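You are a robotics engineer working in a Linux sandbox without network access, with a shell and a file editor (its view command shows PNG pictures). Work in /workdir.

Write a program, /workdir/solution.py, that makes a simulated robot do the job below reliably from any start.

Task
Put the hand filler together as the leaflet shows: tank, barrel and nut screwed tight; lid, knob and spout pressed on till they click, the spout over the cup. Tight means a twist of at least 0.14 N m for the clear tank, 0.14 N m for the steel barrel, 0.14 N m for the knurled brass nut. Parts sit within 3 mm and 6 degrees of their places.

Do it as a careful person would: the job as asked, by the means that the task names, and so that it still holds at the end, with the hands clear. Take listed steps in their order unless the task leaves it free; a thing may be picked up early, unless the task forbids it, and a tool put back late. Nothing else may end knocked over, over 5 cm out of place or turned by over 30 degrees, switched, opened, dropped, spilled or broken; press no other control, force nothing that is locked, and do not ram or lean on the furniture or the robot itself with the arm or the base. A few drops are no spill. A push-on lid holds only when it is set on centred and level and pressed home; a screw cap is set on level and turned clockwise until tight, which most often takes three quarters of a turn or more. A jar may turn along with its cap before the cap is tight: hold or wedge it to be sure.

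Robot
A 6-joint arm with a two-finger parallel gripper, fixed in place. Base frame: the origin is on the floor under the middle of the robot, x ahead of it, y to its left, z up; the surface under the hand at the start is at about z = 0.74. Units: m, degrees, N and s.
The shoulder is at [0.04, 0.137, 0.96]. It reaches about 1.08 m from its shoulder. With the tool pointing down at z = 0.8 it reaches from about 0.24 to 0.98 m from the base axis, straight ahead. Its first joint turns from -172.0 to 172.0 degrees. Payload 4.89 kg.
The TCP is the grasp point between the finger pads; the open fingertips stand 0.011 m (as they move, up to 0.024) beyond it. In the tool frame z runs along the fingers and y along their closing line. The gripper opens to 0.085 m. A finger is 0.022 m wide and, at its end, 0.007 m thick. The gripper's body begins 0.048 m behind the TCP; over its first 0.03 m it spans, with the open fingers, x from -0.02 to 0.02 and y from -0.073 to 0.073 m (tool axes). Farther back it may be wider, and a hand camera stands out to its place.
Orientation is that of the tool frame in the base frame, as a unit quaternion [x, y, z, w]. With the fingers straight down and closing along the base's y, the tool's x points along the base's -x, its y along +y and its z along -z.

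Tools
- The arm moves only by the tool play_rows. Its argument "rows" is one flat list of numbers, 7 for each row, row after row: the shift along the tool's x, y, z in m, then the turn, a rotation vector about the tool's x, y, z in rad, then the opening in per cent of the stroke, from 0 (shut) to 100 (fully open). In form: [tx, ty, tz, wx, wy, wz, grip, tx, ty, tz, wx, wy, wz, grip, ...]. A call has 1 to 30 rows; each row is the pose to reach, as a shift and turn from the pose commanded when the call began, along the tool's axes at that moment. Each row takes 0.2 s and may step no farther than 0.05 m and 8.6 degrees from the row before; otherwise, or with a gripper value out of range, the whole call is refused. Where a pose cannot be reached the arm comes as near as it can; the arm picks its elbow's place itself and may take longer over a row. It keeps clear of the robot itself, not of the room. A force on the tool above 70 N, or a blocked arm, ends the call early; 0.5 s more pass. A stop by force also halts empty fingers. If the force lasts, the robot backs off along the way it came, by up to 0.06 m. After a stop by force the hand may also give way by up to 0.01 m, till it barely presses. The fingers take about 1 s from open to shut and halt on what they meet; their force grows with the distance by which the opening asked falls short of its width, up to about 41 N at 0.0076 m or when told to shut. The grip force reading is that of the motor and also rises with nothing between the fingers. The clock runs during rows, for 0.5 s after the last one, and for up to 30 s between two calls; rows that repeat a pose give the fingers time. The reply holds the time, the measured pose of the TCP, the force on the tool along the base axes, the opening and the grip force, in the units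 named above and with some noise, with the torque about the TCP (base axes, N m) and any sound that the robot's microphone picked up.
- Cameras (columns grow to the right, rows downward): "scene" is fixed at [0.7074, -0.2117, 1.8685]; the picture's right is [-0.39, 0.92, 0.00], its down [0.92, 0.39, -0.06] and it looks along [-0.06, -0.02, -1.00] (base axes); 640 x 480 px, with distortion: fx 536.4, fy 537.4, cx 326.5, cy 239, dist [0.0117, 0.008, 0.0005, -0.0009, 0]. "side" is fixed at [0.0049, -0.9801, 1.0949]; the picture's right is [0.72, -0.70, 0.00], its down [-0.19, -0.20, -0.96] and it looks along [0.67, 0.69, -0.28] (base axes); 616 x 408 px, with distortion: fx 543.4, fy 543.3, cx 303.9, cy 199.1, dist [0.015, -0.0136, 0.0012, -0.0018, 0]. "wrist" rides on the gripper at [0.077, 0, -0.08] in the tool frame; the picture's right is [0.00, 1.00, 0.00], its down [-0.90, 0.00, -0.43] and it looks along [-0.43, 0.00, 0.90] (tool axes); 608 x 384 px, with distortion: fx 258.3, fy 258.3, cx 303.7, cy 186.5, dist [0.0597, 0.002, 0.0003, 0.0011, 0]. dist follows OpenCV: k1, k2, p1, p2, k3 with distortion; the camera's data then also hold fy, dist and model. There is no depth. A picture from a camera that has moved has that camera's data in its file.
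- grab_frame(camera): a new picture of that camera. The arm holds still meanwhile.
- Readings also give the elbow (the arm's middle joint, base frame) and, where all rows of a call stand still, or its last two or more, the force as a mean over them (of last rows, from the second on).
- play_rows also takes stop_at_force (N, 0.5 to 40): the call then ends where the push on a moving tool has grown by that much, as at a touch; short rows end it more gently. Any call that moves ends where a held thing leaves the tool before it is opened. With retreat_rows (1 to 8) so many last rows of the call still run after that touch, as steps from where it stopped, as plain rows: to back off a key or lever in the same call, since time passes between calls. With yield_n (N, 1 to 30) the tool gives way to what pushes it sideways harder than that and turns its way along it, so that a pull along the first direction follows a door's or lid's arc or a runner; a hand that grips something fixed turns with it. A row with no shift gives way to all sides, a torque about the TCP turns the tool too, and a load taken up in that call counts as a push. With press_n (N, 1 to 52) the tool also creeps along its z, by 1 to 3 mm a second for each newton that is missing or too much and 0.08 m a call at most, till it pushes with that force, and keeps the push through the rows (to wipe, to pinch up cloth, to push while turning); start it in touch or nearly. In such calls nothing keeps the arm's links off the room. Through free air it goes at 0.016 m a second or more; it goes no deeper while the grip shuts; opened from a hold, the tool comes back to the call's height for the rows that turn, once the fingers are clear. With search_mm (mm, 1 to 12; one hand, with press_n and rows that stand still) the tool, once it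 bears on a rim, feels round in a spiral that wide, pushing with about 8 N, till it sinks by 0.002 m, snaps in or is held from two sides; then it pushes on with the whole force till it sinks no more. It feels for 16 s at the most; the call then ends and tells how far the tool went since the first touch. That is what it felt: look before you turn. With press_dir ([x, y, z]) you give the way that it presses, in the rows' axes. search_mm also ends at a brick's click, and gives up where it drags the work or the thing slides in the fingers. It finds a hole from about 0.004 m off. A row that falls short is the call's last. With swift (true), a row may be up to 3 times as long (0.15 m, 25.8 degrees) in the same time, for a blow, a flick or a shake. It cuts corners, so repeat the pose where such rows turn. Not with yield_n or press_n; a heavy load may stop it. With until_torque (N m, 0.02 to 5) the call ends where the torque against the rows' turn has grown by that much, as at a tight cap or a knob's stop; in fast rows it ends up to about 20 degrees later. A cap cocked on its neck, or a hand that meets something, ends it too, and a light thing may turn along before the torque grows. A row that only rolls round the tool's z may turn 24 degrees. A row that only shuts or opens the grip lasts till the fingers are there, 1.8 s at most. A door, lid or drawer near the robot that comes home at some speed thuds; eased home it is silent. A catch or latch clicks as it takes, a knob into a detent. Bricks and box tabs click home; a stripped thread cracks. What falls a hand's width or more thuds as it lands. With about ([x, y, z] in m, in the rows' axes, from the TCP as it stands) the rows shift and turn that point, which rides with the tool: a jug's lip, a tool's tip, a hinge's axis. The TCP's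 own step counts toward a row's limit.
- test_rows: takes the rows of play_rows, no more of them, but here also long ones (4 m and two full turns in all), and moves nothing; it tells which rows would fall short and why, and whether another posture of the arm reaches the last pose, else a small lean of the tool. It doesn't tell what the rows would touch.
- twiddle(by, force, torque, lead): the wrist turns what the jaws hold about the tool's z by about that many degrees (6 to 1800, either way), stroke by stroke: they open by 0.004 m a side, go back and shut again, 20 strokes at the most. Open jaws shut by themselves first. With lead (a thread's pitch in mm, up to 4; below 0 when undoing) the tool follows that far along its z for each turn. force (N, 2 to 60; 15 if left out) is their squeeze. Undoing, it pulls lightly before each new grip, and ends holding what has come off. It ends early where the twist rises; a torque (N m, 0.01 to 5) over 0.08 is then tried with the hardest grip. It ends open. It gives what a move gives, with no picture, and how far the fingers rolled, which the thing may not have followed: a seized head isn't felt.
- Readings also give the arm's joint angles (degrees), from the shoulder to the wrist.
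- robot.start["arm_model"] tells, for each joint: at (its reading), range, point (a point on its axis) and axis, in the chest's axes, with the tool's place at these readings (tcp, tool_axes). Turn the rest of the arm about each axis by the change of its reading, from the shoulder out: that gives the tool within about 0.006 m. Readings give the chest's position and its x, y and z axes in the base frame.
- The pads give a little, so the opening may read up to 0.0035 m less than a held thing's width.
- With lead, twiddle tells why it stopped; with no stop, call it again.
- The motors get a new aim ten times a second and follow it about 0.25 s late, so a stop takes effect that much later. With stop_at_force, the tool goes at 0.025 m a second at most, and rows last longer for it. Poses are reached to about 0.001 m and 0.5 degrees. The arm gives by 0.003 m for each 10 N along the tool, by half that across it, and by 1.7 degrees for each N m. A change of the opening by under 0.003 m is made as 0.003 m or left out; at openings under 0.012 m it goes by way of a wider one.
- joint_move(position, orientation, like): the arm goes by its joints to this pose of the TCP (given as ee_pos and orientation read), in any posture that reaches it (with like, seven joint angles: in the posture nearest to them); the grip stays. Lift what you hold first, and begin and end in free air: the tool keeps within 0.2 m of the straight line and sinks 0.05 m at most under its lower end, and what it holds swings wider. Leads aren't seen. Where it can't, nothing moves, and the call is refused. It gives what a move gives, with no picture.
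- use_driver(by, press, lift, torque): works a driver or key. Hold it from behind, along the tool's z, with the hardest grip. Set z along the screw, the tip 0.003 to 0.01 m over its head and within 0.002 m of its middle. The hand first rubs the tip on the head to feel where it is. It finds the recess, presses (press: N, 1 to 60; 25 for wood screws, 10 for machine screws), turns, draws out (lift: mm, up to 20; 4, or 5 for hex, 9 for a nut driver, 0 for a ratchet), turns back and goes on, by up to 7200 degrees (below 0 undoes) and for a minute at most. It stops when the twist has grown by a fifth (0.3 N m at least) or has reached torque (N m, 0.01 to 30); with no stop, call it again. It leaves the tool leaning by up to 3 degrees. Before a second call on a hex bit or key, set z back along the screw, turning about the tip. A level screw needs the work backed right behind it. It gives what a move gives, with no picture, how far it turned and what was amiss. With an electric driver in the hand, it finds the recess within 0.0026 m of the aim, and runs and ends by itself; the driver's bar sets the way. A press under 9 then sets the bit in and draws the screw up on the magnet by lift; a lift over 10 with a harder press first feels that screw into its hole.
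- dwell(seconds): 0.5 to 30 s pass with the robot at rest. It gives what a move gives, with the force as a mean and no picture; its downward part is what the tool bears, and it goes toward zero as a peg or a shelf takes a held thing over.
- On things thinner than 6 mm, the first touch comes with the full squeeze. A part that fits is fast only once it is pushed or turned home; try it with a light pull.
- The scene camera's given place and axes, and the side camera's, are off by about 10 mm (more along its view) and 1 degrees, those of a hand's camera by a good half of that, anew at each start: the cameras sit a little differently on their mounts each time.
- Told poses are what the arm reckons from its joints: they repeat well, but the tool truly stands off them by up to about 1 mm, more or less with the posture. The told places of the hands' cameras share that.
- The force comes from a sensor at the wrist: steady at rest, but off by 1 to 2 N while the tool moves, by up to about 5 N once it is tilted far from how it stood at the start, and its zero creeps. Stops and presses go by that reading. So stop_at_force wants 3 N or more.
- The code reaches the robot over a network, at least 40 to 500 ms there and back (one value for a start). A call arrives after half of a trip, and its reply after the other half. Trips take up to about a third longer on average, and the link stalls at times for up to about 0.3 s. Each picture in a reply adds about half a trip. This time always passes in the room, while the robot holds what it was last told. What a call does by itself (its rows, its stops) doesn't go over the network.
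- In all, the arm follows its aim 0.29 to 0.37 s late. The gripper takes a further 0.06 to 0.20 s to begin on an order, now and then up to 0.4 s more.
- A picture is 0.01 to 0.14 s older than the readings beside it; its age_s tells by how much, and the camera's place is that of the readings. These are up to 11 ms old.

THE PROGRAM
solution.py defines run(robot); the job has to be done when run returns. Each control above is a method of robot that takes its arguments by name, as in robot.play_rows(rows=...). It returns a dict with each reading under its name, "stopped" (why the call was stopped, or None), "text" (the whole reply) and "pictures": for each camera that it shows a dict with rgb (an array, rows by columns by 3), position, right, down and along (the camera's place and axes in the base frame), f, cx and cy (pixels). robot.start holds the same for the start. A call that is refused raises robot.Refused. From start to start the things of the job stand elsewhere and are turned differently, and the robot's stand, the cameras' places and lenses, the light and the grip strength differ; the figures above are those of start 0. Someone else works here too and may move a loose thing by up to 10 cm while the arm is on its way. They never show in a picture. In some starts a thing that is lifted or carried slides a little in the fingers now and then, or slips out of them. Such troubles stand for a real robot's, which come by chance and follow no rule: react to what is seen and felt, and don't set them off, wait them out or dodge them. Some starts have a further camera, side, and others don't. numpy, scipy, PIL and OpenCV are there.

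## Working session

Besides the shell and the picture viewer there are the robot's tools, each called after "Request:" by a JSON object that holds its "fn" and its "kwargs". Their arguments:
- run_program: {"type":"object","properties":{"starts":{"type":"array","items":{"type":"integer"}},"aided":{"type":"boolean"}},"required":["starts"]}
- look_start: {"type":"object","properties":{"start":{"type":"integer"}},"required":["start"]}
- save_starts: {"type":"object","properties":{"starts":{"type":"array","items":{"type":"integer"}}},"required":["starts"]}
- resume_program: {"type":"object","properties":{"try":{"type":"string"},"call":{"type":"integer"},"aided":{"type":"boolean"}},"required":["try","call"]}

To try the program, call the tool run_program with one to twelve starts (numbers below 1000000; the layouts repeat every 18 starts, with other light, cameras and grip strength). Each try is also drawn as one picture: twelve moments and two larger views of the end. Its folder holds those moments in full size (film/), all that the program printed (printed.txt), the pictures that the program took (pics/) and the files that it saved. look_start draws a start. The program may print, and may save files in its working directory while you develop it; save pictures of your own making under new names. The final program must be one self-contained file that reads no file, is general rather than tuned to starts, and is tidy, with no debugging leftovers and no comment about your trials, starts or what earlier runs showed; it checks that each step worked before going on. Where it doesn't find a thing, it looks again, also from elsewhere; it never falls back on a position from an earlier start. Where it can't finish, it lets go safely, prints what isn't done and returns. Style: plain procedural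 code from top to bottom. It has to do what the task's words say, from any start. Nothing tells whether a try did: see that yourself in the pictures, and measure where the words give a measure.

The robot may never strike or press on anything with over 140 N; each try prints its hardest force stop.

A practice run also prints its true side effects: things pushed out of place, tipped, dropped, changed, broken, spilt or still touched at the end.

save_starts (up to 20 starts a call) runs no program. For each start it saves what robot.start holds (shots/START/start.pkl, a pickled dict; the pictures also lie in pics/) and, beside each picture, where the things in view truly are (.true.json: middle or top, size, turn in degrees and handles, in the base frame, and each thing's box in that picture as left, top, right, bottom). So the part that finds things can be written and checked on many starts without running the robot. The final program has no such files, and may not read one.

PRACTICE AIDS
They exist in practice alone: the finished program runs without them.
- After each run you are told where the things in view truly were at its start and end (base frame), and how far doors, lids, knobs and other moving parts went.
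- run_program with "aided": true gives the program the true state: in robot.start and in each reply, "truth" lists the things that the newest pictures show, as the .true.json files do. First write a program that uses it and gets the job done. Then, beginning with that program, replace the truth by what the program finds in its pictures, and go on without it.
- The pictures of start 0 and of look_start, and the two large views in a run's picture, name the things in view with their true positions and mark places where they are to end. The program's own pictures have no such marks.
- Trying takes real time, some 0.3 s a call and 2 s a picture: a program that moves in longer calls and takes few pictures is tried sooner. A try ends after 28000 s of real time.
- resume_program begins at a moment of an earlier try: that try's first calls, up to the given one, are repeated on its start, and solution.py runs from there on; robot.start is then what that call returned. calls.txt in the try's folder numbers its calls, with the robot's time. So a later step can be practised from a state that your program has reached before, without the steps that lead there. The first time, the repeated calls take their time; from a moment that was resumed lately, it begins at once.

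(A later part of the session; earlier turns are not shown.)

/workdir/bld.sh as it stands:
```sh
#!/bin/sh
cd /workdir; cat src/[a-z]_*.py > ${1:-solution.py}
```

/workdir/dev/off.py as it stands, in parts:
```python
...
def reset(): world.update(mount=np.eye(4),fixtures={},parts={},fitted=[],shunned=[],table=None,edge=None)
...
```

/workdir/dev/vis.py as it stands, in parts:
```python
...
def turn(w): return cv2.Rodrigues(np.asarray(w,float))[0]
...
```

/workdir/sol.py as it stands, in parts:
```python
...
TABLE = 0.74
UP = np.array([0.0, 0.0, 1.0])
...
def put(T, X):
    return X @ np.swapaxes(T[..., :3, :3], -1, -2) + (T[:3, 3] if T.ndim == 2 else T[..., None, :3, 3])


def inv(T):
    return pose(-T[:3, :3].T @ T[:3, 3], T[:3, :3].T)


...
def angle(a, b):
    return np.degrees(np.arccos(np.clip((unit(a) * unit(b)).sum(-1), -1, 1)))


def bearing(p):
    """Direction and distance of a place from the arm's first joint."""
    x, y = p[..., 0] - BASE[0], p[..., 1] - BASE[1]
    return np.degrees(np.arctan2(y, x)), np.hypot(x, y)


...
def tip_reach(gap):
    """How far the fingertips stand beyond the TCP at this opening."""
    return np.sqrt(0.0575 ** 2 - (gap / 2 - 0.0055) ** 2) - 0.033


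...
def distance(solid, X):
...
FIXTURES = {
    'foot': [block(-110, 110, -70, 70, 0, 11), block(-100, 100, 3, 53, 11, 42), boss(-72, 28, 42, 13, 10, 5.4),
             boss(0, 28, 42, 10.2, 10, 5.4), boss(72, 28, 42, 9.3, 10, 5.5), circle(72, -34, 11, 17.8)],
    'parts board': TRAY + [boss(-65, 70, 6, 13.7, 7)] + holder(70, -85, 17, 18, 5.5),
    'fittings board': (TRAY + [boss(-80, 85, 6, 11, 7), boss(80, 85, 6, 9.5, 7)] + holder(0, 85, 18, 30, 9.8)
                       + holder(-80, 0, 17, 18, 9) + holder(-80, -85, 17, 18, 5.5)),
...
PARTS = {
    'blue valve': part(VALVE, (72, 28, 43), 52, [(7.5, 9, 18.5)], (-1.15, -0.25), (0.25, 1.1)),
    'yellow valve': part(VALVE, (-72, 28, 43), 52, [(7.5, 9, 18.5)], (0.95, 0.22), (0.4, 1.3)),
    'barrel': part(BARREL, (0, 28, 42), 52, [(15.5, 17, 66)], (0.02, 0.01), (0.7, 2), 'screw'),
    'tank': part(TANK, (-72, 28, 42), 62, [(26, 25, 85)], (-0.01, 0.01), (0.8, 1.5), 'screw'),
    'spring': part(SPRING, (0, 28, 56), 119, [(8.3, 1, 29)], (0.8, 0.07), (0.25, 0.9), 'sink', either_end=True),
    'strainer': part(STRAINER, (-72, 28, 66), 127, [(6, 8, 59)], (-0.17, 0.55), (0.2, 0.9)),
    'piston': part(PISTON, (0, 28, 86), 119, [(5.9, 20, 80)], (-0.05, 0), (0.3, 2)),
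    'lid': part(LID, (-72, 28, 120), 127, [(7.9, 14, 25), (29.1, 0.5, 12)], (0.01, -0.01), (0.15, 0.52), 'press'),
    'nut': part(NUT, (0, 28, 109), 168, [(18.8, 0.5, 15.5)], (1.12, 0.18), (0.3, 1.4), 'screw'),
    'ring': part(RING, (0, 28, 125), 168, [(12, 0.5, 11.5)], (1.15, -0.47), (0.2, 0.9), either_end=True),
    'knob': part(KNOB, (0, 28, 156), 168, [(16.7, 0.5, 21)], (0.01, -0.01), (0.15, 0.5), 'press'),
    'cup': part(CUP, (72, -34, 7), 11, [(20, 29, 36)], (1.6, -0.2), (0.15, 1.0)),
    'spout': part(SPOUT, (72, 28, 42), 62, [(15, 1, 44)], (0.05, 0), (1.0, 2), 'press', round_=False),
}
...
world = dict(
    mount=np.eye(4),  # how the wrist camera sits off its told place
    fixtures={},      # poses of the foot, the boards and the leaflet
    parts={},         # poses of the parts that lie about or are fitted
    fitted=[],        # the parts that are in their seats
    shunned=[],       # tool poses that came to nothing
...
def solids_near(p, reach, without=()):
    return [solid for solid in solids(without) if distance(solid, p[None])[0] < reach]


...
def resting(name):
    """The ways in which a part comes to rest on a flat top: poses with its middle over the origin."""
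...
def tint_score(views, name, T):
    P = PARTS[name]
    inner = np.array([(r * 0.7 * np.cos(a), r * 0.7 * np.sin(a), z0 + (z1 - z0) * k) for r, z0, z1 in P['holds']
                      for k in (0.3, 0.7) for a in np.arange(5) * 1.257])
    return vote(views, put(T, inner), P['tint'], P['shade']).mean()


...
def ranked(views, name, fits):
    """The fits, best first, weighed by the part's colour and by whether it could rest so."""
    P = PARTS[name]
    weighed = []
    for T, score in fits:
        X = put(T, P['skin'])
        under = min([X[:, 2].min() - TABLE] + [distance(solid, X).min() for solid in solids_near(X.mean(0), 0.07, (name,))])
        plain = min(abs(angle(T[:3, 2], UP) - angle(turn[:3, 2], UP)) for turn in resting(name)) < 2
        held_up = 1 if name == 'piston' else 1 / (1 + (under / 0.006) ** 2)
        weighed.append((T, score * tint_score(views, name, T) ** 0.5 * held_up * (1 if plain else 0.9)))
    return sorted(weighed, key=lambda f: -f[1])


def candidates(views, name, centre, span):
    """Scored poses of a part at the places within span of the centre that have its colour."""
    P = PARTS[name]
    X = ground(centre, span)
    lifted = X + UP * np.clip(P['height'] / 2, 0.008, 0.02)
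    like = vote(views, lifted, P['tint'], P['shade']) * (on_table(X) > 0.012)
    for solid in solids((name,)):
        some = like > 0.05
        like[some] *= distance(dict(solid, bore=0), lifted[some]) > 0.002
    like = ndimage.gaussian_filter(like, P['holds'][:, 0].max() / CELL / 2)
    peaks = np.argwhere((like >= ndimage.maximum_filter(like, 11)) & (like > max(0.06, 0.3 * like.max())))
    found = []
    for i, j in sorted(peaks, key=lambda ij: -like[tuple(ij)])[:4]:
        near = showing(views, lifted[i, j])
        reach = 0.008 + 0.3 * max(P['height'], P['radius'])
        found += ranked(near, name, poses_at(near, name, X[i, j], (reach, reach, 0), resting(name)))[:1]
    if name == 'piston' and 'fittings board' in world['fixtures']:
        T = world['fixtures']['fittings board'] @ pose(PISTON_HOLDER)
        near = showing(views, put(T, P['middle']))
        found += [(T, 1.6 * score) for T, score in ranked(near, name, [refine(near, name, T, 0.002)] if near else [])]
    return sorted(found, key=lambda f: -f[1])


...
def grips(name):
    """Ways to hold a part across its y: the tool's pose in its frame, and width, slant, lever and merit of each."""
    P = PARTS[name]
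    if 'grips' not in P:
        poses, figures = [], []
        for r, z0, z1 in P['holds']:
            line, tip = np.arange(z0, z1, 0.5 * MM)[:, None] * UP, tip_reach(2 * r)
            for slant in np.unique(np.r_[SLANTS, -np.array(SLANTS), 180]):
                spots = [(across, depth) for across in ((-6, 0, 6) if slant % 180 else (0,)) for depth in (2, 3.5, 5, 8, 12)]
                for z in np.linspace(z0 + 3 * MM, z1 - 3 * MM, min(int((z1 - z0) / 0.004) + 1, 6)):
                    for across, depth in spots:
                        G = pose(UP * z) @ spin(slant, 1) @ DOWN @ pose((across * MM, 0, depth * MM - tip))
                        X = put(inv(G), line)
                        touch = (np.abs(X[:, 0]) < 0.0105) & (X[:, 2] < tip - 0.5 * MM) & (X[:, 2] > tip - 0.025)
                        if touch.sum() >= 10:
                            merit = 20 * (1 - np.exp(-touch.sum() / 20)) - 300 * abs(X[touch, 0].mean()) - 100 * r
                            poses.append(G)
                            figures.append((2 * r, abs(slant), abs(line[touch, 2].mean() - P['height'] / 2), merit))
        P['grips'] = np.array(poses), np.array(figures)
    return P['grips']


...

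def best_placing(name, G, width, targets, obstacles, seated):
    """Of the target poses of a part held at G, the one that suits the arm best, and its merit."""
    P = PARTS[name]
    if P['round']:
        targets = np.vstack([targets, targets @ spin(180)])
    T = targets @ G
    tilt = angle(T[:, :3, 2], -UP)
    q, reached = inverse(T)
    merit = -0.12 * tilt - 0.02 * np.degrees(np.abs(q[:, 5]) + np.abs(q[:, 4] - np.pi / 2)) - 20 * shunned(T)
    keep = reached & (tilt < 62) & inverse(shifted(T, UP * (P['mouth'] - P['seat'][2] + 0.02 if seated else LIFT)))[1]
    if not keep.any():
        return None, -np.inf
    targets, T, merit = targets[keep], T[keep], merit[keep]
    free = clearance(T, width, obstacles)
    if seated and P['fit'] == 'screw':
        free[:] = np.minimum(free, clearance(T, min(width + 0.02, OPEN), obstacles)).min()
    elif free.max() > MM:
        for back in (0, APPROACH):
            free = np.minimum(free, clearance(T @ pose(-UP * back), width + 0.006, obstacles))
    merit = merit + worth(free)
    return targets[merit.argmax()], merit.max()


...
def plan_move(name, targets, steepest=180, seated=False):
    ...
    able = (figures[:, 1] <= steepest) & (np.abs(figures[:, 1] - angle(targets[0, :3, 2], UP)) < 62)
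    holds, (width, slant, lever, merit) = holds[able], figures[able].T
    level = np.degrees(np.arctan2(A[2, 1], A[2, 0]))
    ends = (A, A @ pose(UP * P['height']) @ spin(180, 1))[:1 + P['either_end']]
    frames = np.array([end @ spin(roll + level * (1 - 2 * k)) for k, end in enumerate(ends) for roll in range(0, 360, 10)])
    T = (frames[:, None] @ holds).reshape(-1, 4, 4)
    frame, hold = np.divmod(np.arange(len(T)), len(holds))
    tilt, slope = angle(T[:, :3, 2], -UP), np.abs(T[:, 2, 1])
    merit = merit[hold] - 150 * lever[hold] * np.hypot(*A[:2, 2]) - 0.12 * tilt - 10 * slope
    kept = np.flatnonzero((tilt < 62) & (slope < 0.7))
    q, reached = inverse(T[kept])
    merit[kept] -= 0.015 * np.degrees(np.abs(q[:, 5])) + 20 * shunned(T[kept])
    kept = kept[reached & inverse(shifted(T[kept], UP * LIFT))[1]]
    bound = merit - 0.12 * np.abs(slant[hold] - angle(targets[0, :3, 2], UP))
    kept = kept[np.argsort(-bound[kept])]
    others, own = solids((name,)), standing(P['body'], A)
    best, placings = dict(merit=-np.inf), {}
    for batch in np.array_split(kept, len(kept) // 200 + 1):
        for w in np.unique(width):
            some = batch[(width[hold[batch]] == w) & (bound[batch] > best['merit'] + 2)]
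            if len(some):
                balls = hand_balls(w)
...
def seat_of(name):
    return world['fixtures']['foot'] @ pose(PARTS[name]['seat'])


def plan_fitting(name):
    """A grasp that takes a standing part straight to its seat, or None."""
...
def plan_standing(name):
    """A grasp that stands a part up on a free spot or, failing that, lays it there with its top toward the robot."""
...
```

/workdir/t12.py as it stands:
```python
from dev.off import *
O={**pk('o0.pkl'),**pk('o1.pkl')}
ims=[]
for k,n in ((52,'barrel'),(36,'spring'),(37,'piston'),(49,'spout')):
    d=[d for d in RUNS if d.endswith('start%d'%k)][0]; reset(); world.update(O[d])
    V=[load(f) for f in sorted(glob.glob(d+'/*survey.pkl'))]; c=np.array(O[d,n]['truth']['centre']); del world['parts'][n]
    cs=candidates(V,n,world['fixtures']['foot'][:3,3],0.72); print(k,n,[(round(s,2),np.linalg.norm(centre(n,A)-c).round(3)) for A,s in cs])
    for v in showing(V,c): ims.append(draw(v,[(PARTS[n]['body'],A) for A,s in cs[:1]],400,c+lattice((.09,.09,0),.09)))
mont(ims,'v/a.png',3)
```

```bash
cd /workdir && python - <<'E'
s=open('src/b_things.py').read()
s=s.replace("(0.02, 0.01), (0.7, 2), 'screw'","(0.035, 0.035), (0.8, 2), 'screw'")
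s=s.replace("(-0.01, 0.01), (0.8, 1.5), 'screw'","(-0.02, 0.025), (0.85, 1.5), 'screw'")
s=s.replace("(0.01, -0.01), (0.15, 0.52)","(0.01, 0.02), (0.15, 0.52)").replace("(0.01, -0.01), (0.15, 0.5)","(0.01, 0.02), (0.15, 0.52)")
s=s.replace("(0.05, 0), (1.0, 2), 'press'","(0.05, 0.025), (1.0, 2), 'press'").replace("(-0.05, 0), (0.3, 2)","(-0.02, 0.03), (0.3, 2)")
open('src/b_things.py','w').write(s)
s=open('src/d_finding.py').read()
i=s.index("        under = min(["); j=s.index("    return sorted(weighed")
s=s[:i]+'''        above = X[:, 2].min() - TABLE
        afloat = min([above] + [distance(solid, X).min() for solid in solids_near(X.mean(0), 0.07, (name,))])
        loose = solids_near(X.mean(0), 0.07, (name, *FIXTURES, *world['fitted']))
        sunk = -min([above] + [distance(dict(solid, bore=0), X).min() for solid in loose])
        plain = min(abs(angle(T[:3, 2], UP) - angle(turn[:3, 2], UP)) for turn in resting(name)) < 2
        likely = (1 if plain else 0.9) / (1 + (max(afloat, sunk, 0) / 0.007) ** 2)
        weighed.append((T, score * tint_score(views, name, T) ** 0.5 * likely))
'''+s[j:]
s=s.replace("like[tuple(ij)])[:4]:","like[tuple(ij)])[:5]:")
open('src/d_finding.py','w').write(s)
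E
./bld.sh sol.py; sed -i 's/^for k,n in/for k,n in/' t12.py; python t12.py
cat > t14.py <<'E'
from dev.off import *
O={**pk('o0.pkl'),**pk('o1.pkl')}
def desc(p):
    T=p['part']@p['hold']; U=p['target']@p['hold']; G=p['hold']
    return 'merit %.1f slant %.0f tilt %.0f>%.0f side %.1f tipz %.1f r %.2f'%(p['merit'],angle(G[:3,2],-UP),angle(T[:3,2],-UP),angle(U[:3,2],-UP),(p['gap']-p['width'])*500,put(G,UP*tip_reach(p['width']))[2]*1000,bearing(T[:3,3])[1])
for d in RUNS[int(sys.argv[1])::int(sys.argv[2])]:
    reset(); world.update(O[d]); world['shunned']=[]; print(d)
    for n in PARTS:
        if np.linalg.norm(O[d,n]['e2'])>5: world['parts'].pop(n); print('   skip',n)
    for n in PARTS:
        msg=''; t0=time.time()
        for k in range(4):
            if n not in world['parts']: break
            p=plan_fitting(n)
            if p: msg+=' FIT '+desc(p); break
            p=plan_standing(n)
            if not p: msg+=' NONE lean %.0f'%angle(world['parts'][n][:3,2],UP); break
            msg+=(' STAND ' if p['target'][2,2]>.9 else ' LAY ')+desc(p); world['parts'][n]=p['target']
        world['parts'][n]=seat_of(n); world['fitted'].append(n)
        if len(sys.argv)>3 or 'NONE' in msg or 'STAND' in msg or p['merit']<0: print('  %-12s %.1fs'%(n,time.time()-t0),msg,flush=True)
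E
export OMP_NUM_THREADS=1 OPENBLAS_NUM_THREADS=1; time python t14.py 0 18 v
```

```text
52 barrel [(np.float64(0.37), np.float64(0.001)), (np.float64(0.19), np.float64(0.335)), (np.float64(0.14), np.float64(0.338)), (np.float64(0.08), np.float64(0.118)), (np.float64(0.05), np.float64(0.308))]
36 spring [(np.float64(0.24), np.float64(0.027))]
37 piston [(np.float64(0.37), np.float64(0.0)), (np.float64(0.19), np.float64(0.183)), (np.float64(0.18), np.float64(0.115)), (np.float64(0.15), np.float64(0.678)), (np.float64(0.14), np.float64(0.482)), (np.float64(0.11), np.float64(0.492))]
49 spout [(np.float64(0.49), np.float64(0.004)), (np.float64(0.23), np.float64(0.395)), (np.float64(0.22), np.float64(0.457)), (np.float64(0.22), np.float64(0.419)), (np.float64(0.12), np.float64(0.216))]
/workdir/runs/006_start10
  blue valve   1.4s  FIT merit 4.2 slant 0 tilt 1>0 side 7.5 tipz 11.7 r 0.73
  yellow valve 1.6s  FIT merit 4.2 slant 0 tilt 0>0 side 7.5 tipz 11.7 r 0.46
  barrel       0.8s  LAY merit 10.2 slant 90 tilt 0>1 side 7.5 tipz 54.4 r 0.82 STAND merit 1.3 slant 55 tilt 36>55 side 7.5 tipz 32.4 r 0.56 FIT merit 16.1 slant 0 tilt 0>0 side 7.5 tipz 18.0 r 0.56
  tank         0.4s  FIT merit 14.0 slant 0 tilt 0>0 side 7.5 tipz 41.6 r 0.67
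  spring       4.9s  FIT merit 4.6 slant 12 tilt 12>12 side 7.5 tipz 19.6 r 0.92
  strainer     8.4s  FIT merit 8.4 slant 0 tilt 1>0 side 7.5 tipz 48.0 r 0.69
  piston       0.5s  FIT merit 16.6 slant 0 tilt 0>0 side 7.5 tipz 39.6 r 0.82
  lid          0.4s  FIT merit 8.3 slant 0 tilt 0>0 side 7.5 tipz 15.0 r 0.54
  nut          0.7s  FIT merit 4.9 slant 0 tilt 0>0 side 7.5 tipz 7.5 r 0.56
  ring         0.7s  FIT merit 1.9 slant 0 tilt 0>0 side 3.0 tipz 4.0 r 0.85
  knob         0.3s  FIT merit 12.6 slant 0 tilt 0>0 side 7.5 tipz 4.4 r 0.72
  cup          0.3s  FIT merit 7.0 slant 0 tilt 1>0 side 7.5 tipz 20.0 r 0.59
  spout        0.4s  FIT merit 14.1 slant 0 tilt 1>0 side 7.5 tipz 15.3 r 0.87
real	0m21.651s
user	0m20.828s
sys	0m0.807s
```

```bash
cd /workdir && python - <<'E'
s=open('src/e_planning.py').read()
s=s.replace("""                            merit = 20 * (1 - np.exp(-touch.sum() / 20)) - 300 * abs(X[touch, 0].mean()) - 100 * r
""","""                            inside = put(inv(G), P['skin'])
                            deep = tip - inside[np.abs(inside[:, 0]) < 0.02, 2].min(initial=tip)
                            merit = 20 * (1 - np.exp(-touch.sum() / 20)) - 300 * abs(X[touch, 0].mean()) - 100 * (r + deep)
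""")
s=s.replace("""def best_placing(""","""def strain(tilt):
    return 0.07 * tilt + 0.002 * tilt ** 2


def best_placing(""")
s=s.replace("merit = -0.12 * tilt - 0.02","merit = -strain(tilt) - 0.02")
s=s.replace("np.hypot(*A[:2, 2]) - 0.12 * tilt","np.hypot(*A[:2, 2]) - strain(tilt)")
s=s.replace("merit - 0.12 * np.abs(slant[hold] - angle(targets[0, :3, 2], UP))","merit - strain(np.abs(slant[hold] - angle(targets[0, :3, 2], UP)))")
open('src/e_planning.py','w').write(s)
E
./bld.sh sol.py; export OMP_NUM_THREADS=1 OPENBLAS_NUM_THREADS=1; time (python t14.py 0 2 > o1.txt & python t14.py 1 2 > o2.txt; wait); cat o1.txt o2.txt | sed 's/merit //g; s/slant /s/g; s/tilt /t/g; s/side /g/g; s/tipz /z/g'
```

```text
/workdir/runs/006_start10
  barrel       1.0s  LAY 8.5 s90 t0>1 g7.5 z54.4 r 0.82 STAND -6.4 s55 t36>55 g7.5 z32.4 r 0.56 FIT 12.6 s0 t0>0 g7.5 z40.8 r 0.56
/workdir/runs/007_start37
   skip piston
  barrel       0.4s  STAND -9.3 s55 t38>55 g7.5 z26.6 r 0.94 FIT 12.6 s0 t0>0 g7.5 z40.8 r 0.56
  tank         0.5s  STAND -11.7 s55 t35>55 g7.5 z34.2 r 0.77 FIT 12.5 s0 t0>0 g7.5 z59.2 r 0.56
  spout        1.0s  LAY -12.5 s90 t30>29 g3.0 z20.2 r 1.02 STAND -5.8 s55 t35>55 g7.5 z15.2 r 0.55 FIT 10.3 s0 t0>0 g7.5 z18.2 r 0.56
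/workdir/runs/007_start39
  yellow valve 2.6s  LAY 1.1 s90 t1>0 g3.0 z9.5 r 0.44 STAND -18.4 s35 t55>35 g7.5 z8.7 r 0.46 FIT 3.6 s0 t0>0 g7.5 z11.7 r 0.46
  barrel       0.8s  LAY 9.9 s90 t1>1 g7.5 z45.8 r 0.90 STAND -6.7 s55 t36>55 g7.5 z32.4 r 0.46 FIT 12.7 s0 t0>0 g7.5 z40.8 r 0.46
  tank         0.5s  STAND -6.9 s55 t35>55 g7.5 z37.8 r 0.74 FIT 12.6 s0 t0>0 g7.5 z59.2 r 0.46
  ring         0.1s  FIT -8.2 s24 t23>24 g7.5 z7.7 r 1.01
  spout        0.3s  STAND -6.5 s55 t35>55 g7.5 z15.2 r 0.93 FIT 12.5 s0 t0>0 g7.5 z18.2 r 0.56
/workdir/runs/007_start43
  barrel       0.5s  LAY -2.8 s90 t30>1 g3.0 z28.6 r 1.02 STAND -6.3 s55 t36>55 g7.5 z32.4 r 0.56 FIT 12.7 s0 t0>0 g7.5 z40.8 r 0.54
  tank         0.6s  STAND -4.6 s55 t35>55 g7.5 z37.8 r 0.66 FIT 12.7 s0 t0>0 g7.5 z59.2 r 0.54
  spring       2.0s  STAND -11.3 s55 t35>55 g7.5 z13.8 r 0.89 FIT 8.4 s0 t0>0 g7.5 z18.1 r 0.56
  spout        0.3s  STAND -7.7 s55 t35>55 g7.5 z14.3 r 0.93 FIT 11.4 s0 t0>0 g7.5 z18.2 r 0.56
/workdir/runs/008_start41
  barrel       0.9s  LAY 10.2 s90 t10>1 g7.5 z37.2 r 0.93 STAND -4.1 s55 t36>55 g7.5 z32.4 r 0.45 FIT 12.7 s0 t0>0 g7.5 z40.8 r 0.46
  spout        1.1s  STAND -19.6 s55 t35>55 g3.0 z11.0 r 0.92 FIT 10.9 s0 t0>0 g7.5 z18.2 r 0.54
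/workdir/runs/008_start45
  barrel       0.8s  LAY 10.6 s90 t0>1 g7.5 z39.8 r 0.88 STAND -6.4 s55 t36>55 g7.5 z32.4 r 0.54 FIT 12.7 s0 t0>0 g7.5 z40.8 r 0.54
  tank         0.4s  STAND -4.6 s55 t35>55 g7.5 z37.8 r 0.66 FIT 12.6 s0 t0>0 g7.5 z59.2 r 0.52
  spring       2.6s  LAY 13.2 s90 t2>0 g7.5 z14.4 r 0.80 STAND -11.0 s55 t35>55 g7.5 z14.7 r 0.51 FIT 8.4 s0 t0>0 g7.5 z18.1 r 0.52
  ring         0.5s  FIT -2.6 s12 t12>12 g7.5 z6.3 r 0.93
  spout        0.6s  LAY -8.0 s110 t22>23 g3.0 z5.2 r 0.98 STAND -6.0 s55 t35>55 g7.5 z15.2 r 0.53 FIT 12.6 s0 t0>0 g7.5 z18.2 r 0.54
/workdir/runs/008_start48
  barrel       0.6s  LAY 11.4 s90 t1>1 g7.5 z39.8 r 0.79 STAND -6.4 s55 t36>55 g7.5 z32.4 r 0.54 FIT 12.6 s0 t0>0 g7.5 z40.8 r 0.54
  tank         0.5s  STAND -14.6 s55 t39>55 g3.0 z31.8 r 0.75 FIT 12.6 s0 t0>0 g7.5 z59.2 r 0.54
  spring       1.6s  STAND 1.6 s45 t1>45 g7.5 z11.2 r 0.84 FIT 8.4 s0 t0>0 g7.5 z18.1 r 0.54
  spout        0.9s  STAND -12.6 s55 t36>55 g7.5 z32.5 r 0.79 FIT 10.5 s0 t0>0 g7.5 z18.2 r 0.54
/workdir/runs/008_start50
  blue valve   2.1s  LAY 5.4 s90 t1>0 g7.5 z13.8 r 0.74 STAND -18.5 s35 t55>35 g7.5 z8.7 r 0.50 FIT 3.5 s0 t0>0 g7.5 z11.7 r 0.50
  barrel       0.4s  STAND -9.9 s55 t35>55 g3.0 z42.9 r 0.88 FIT 12.6 s0 t0>0 g7.5 z40.8 r 0.50
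  tank         0.4s  STAND -5.3 s55 t35>55 g7.5 z37.8 r 0.72 FIT 12.6 s0 t0>0 g7.5 z59.2 r 0.48
  spout        0.3s  STAND -7.5 s55 t37>55 g7.5 z15.2 r 0.93 FIT 10.9 s0 t0>0 g7.5 z18.2 r 0.56
/workdir/runs/008_start52
   skip barrel
  tank         0.5s  STAND -4.6 s55 t35>55 g7.5 z37.8 r 0.67 FIT 12.6 s0 t0>0 g7.5 z59.2 r 0.54
/workdir/runs/007_start36
   skip spring
  barrel       0.9s  STAND -20.0 s45 t46>45 g3.0 z63.7 r 0.89 FIT 12.7 s0 t0>0 g7.5 z40.8 r 0.52
  tank         0.8s  STAND -5.3 s55 t35>55 g7.5 z37.8 r 0.75 FIT 12.6 s0 t0>0 g7.5 z59.2 r 0.52
  spout        1.5s  STAND -17.9 s55 t40>55 g3.0 z18.4 r 0.91 FIT 10.4 s0 t0>0 g7.5 z18.2 r 0.56
/workdir/runs/007_start38
  barrel       0.5s  STAND -7.6 s55 t34>55 g7.5 z49.6 r 0.76 FIT 12.6 s0 t0>0 g7.5 z40.8 r 0.52
  tank         0.4s  STAND -20.2 s55 t45>55 g3.0 z48.5 r 0.91 FIT 12.7 s0 t0>0 g7.5 z59.2 r 0.56
  spout        0.6s  LAY 10.4 s90 t1>0 g7.5 z17.4 r 0.86 STAND -7.3 s55 t35>55 g7.5 z15.2 r 0.54 FIT 12.6 s0 t0>0 g7.5 z18.2 r 0.52
/workdir/runs/007_start42
  barrel       0.6s  LAY 10.0 s90 t1>1 g5.0 z34.6 r 0.88 STAND -6.4 s55 t36>55 g7.5 z32.4 r 0.52 FIT 12.7 s0 t0>0 g7.5 z40.8 r 0.52
  tank         0.4s  STAND -4.9 s55 t36>55 g7.5 z37.8 r 0.71 FIT 12.6 s0 t0>0 g7.5 z59.2 r 0.52
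  spring       1.8s  STAND -11.8 s55 t35>55 g7.5 z13.8 r 0.90 FIT 8.4 s0 t0>0 g7.5 z18.1 r 0.52
  spout        0.3s  STAND -7.6 s55 t36>55 g7.5 z14.3 r 0.92 FIT 11.4 s0 t0>0 g7.5 z18.2 r 0.56
/workdir/runs/008_start40
  barrel       0.4s  STAND -7.9 s55 t36>55 g5.0 z35.2 r 0.76 FIT 12.6 s0 t0>0 g7.5 z40.8 r 0.50
  tank         0.7s  STAND -4.7 s55 t35>55 g7.5 z37.8 r 0.67 FIT 12.6 s0 t0>0 g7.5 z59.2 r 0.48
  spout        0.8s  STAND -10.9 s55 t35>55 g7.5 z16.7 r 0.79 FIT 11.0 s0 t0>0 g7.5 z18.2 r 0.56
/workdir/runs/008_start44
  barrel       0.4s  STAND -4.4 s55 t36>55 g7.5 z32.4 r 0.76 FIT 12.7 s0 t0>0 g7.5 z40.8 r 0.60
  tank         0.9s  STAND -19.0 s55 t40>55 g7.5 z31.8 r 0.77 FIT 12.6 s0 t0>0 g7.5 z59.2 r 0.64
  spout        0.5s  STAND -10.1 s55 t36>55 g7.5 z16.8 r 0.80 FIT 11.4 s0 t0>0 g7.5 z18.2 r 0.54
/workdir/runs/008_start47
  barrel       0.5s  STAND -5.0 s55 t36>55 g5.0 z25.4 r 0.84 FIT 12.7 s0 t0>0 g7.5 z40.8 r 0.56
  tank         0.7s  STAND -5.2 s55 t34>55 g7.5 z37.8 r 0.60 FIT 12.6 s0 t0>0 g7.5 z59.2 r 0.56
  spout        0.5s  STAND -22.0 s55 t39>55 g3.0 z12.7 r 0.94 FIT 10.9 s0 t0>0 g7.5 z18.2 r 0.56
/workdir/runs/008_start49
  barrel       0.4s  STAND -5.7 s55 t36>55 g7.5 z34.3 r 0.91 FIT 12.7 s0 t0>0 g7.5 z40.8 r 0.54
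  tank         0.4s  STAND -7.5 s55 t36>55 g7.5 z37.8 r 0.80 FIT 12.6 s0 t0>0 g7.5 z59.2 r 0.54
  spout        0.3s  NONE lean 90
/workdir/runs/008_start51
  barrel       0.8s  LAY 11.3 s90 t1>1 g7.5 z37.2 r 0.79 STAND -6.9 s55 t36>55 g7.5 z32.4 r 0.44 FIT 12.7 s0 t0>0 g7.5 z40.8 r 0.44
  tank         0.6s  STAND -6.2 s55 t36>55 g7.5 z37.8 r 0.71 FIT 12.5 s0 t0>0 g7.5 z59.2 r 0.44
  spout        0.3s  STAND -5.7 s55 t34>55 g7.5 z14.3 r 0.86 FIT 11.7 s0 t0>0 g7.5 z18.2 r 0.56
/workdir/runs/008_start53
  barrel       0.3s  STAND -7.5 s55 t37>55 g3.0 z48.7 r 0.80 FIT 12.7 s0 t0>0 g7.5 z40.8 r 0.52
  tank         0.4s  STAND -5.2 s55 t35>55 g7.5 z37.8 r 0.65 FIT 12.6 s0 t0>0 g7.5 z59.2 r 0.52
  spring       1.2s  STAND -11.9 s55 t36>55 g7.5 z14.7 r 0.98 FIT 8.4 s0 t0>0 g7.5 z18.1 r 0.54
  ring         0.1s  FIT -8.2 s24 t24>24 g3.0 z7.7 r 1.00
  spout        0.5s  LAY 10.5 s90 t1>1 g7.5 z17.4 r 0.89 STAND -7.3 s55 t35>55 g7.5 z15.2 r 0.56 FIT 10.8 s0 t0>0 g7.5 z18.2 r 0.56
real	2m0.791s
user	3m45.133s
sys	0m6.394s
```

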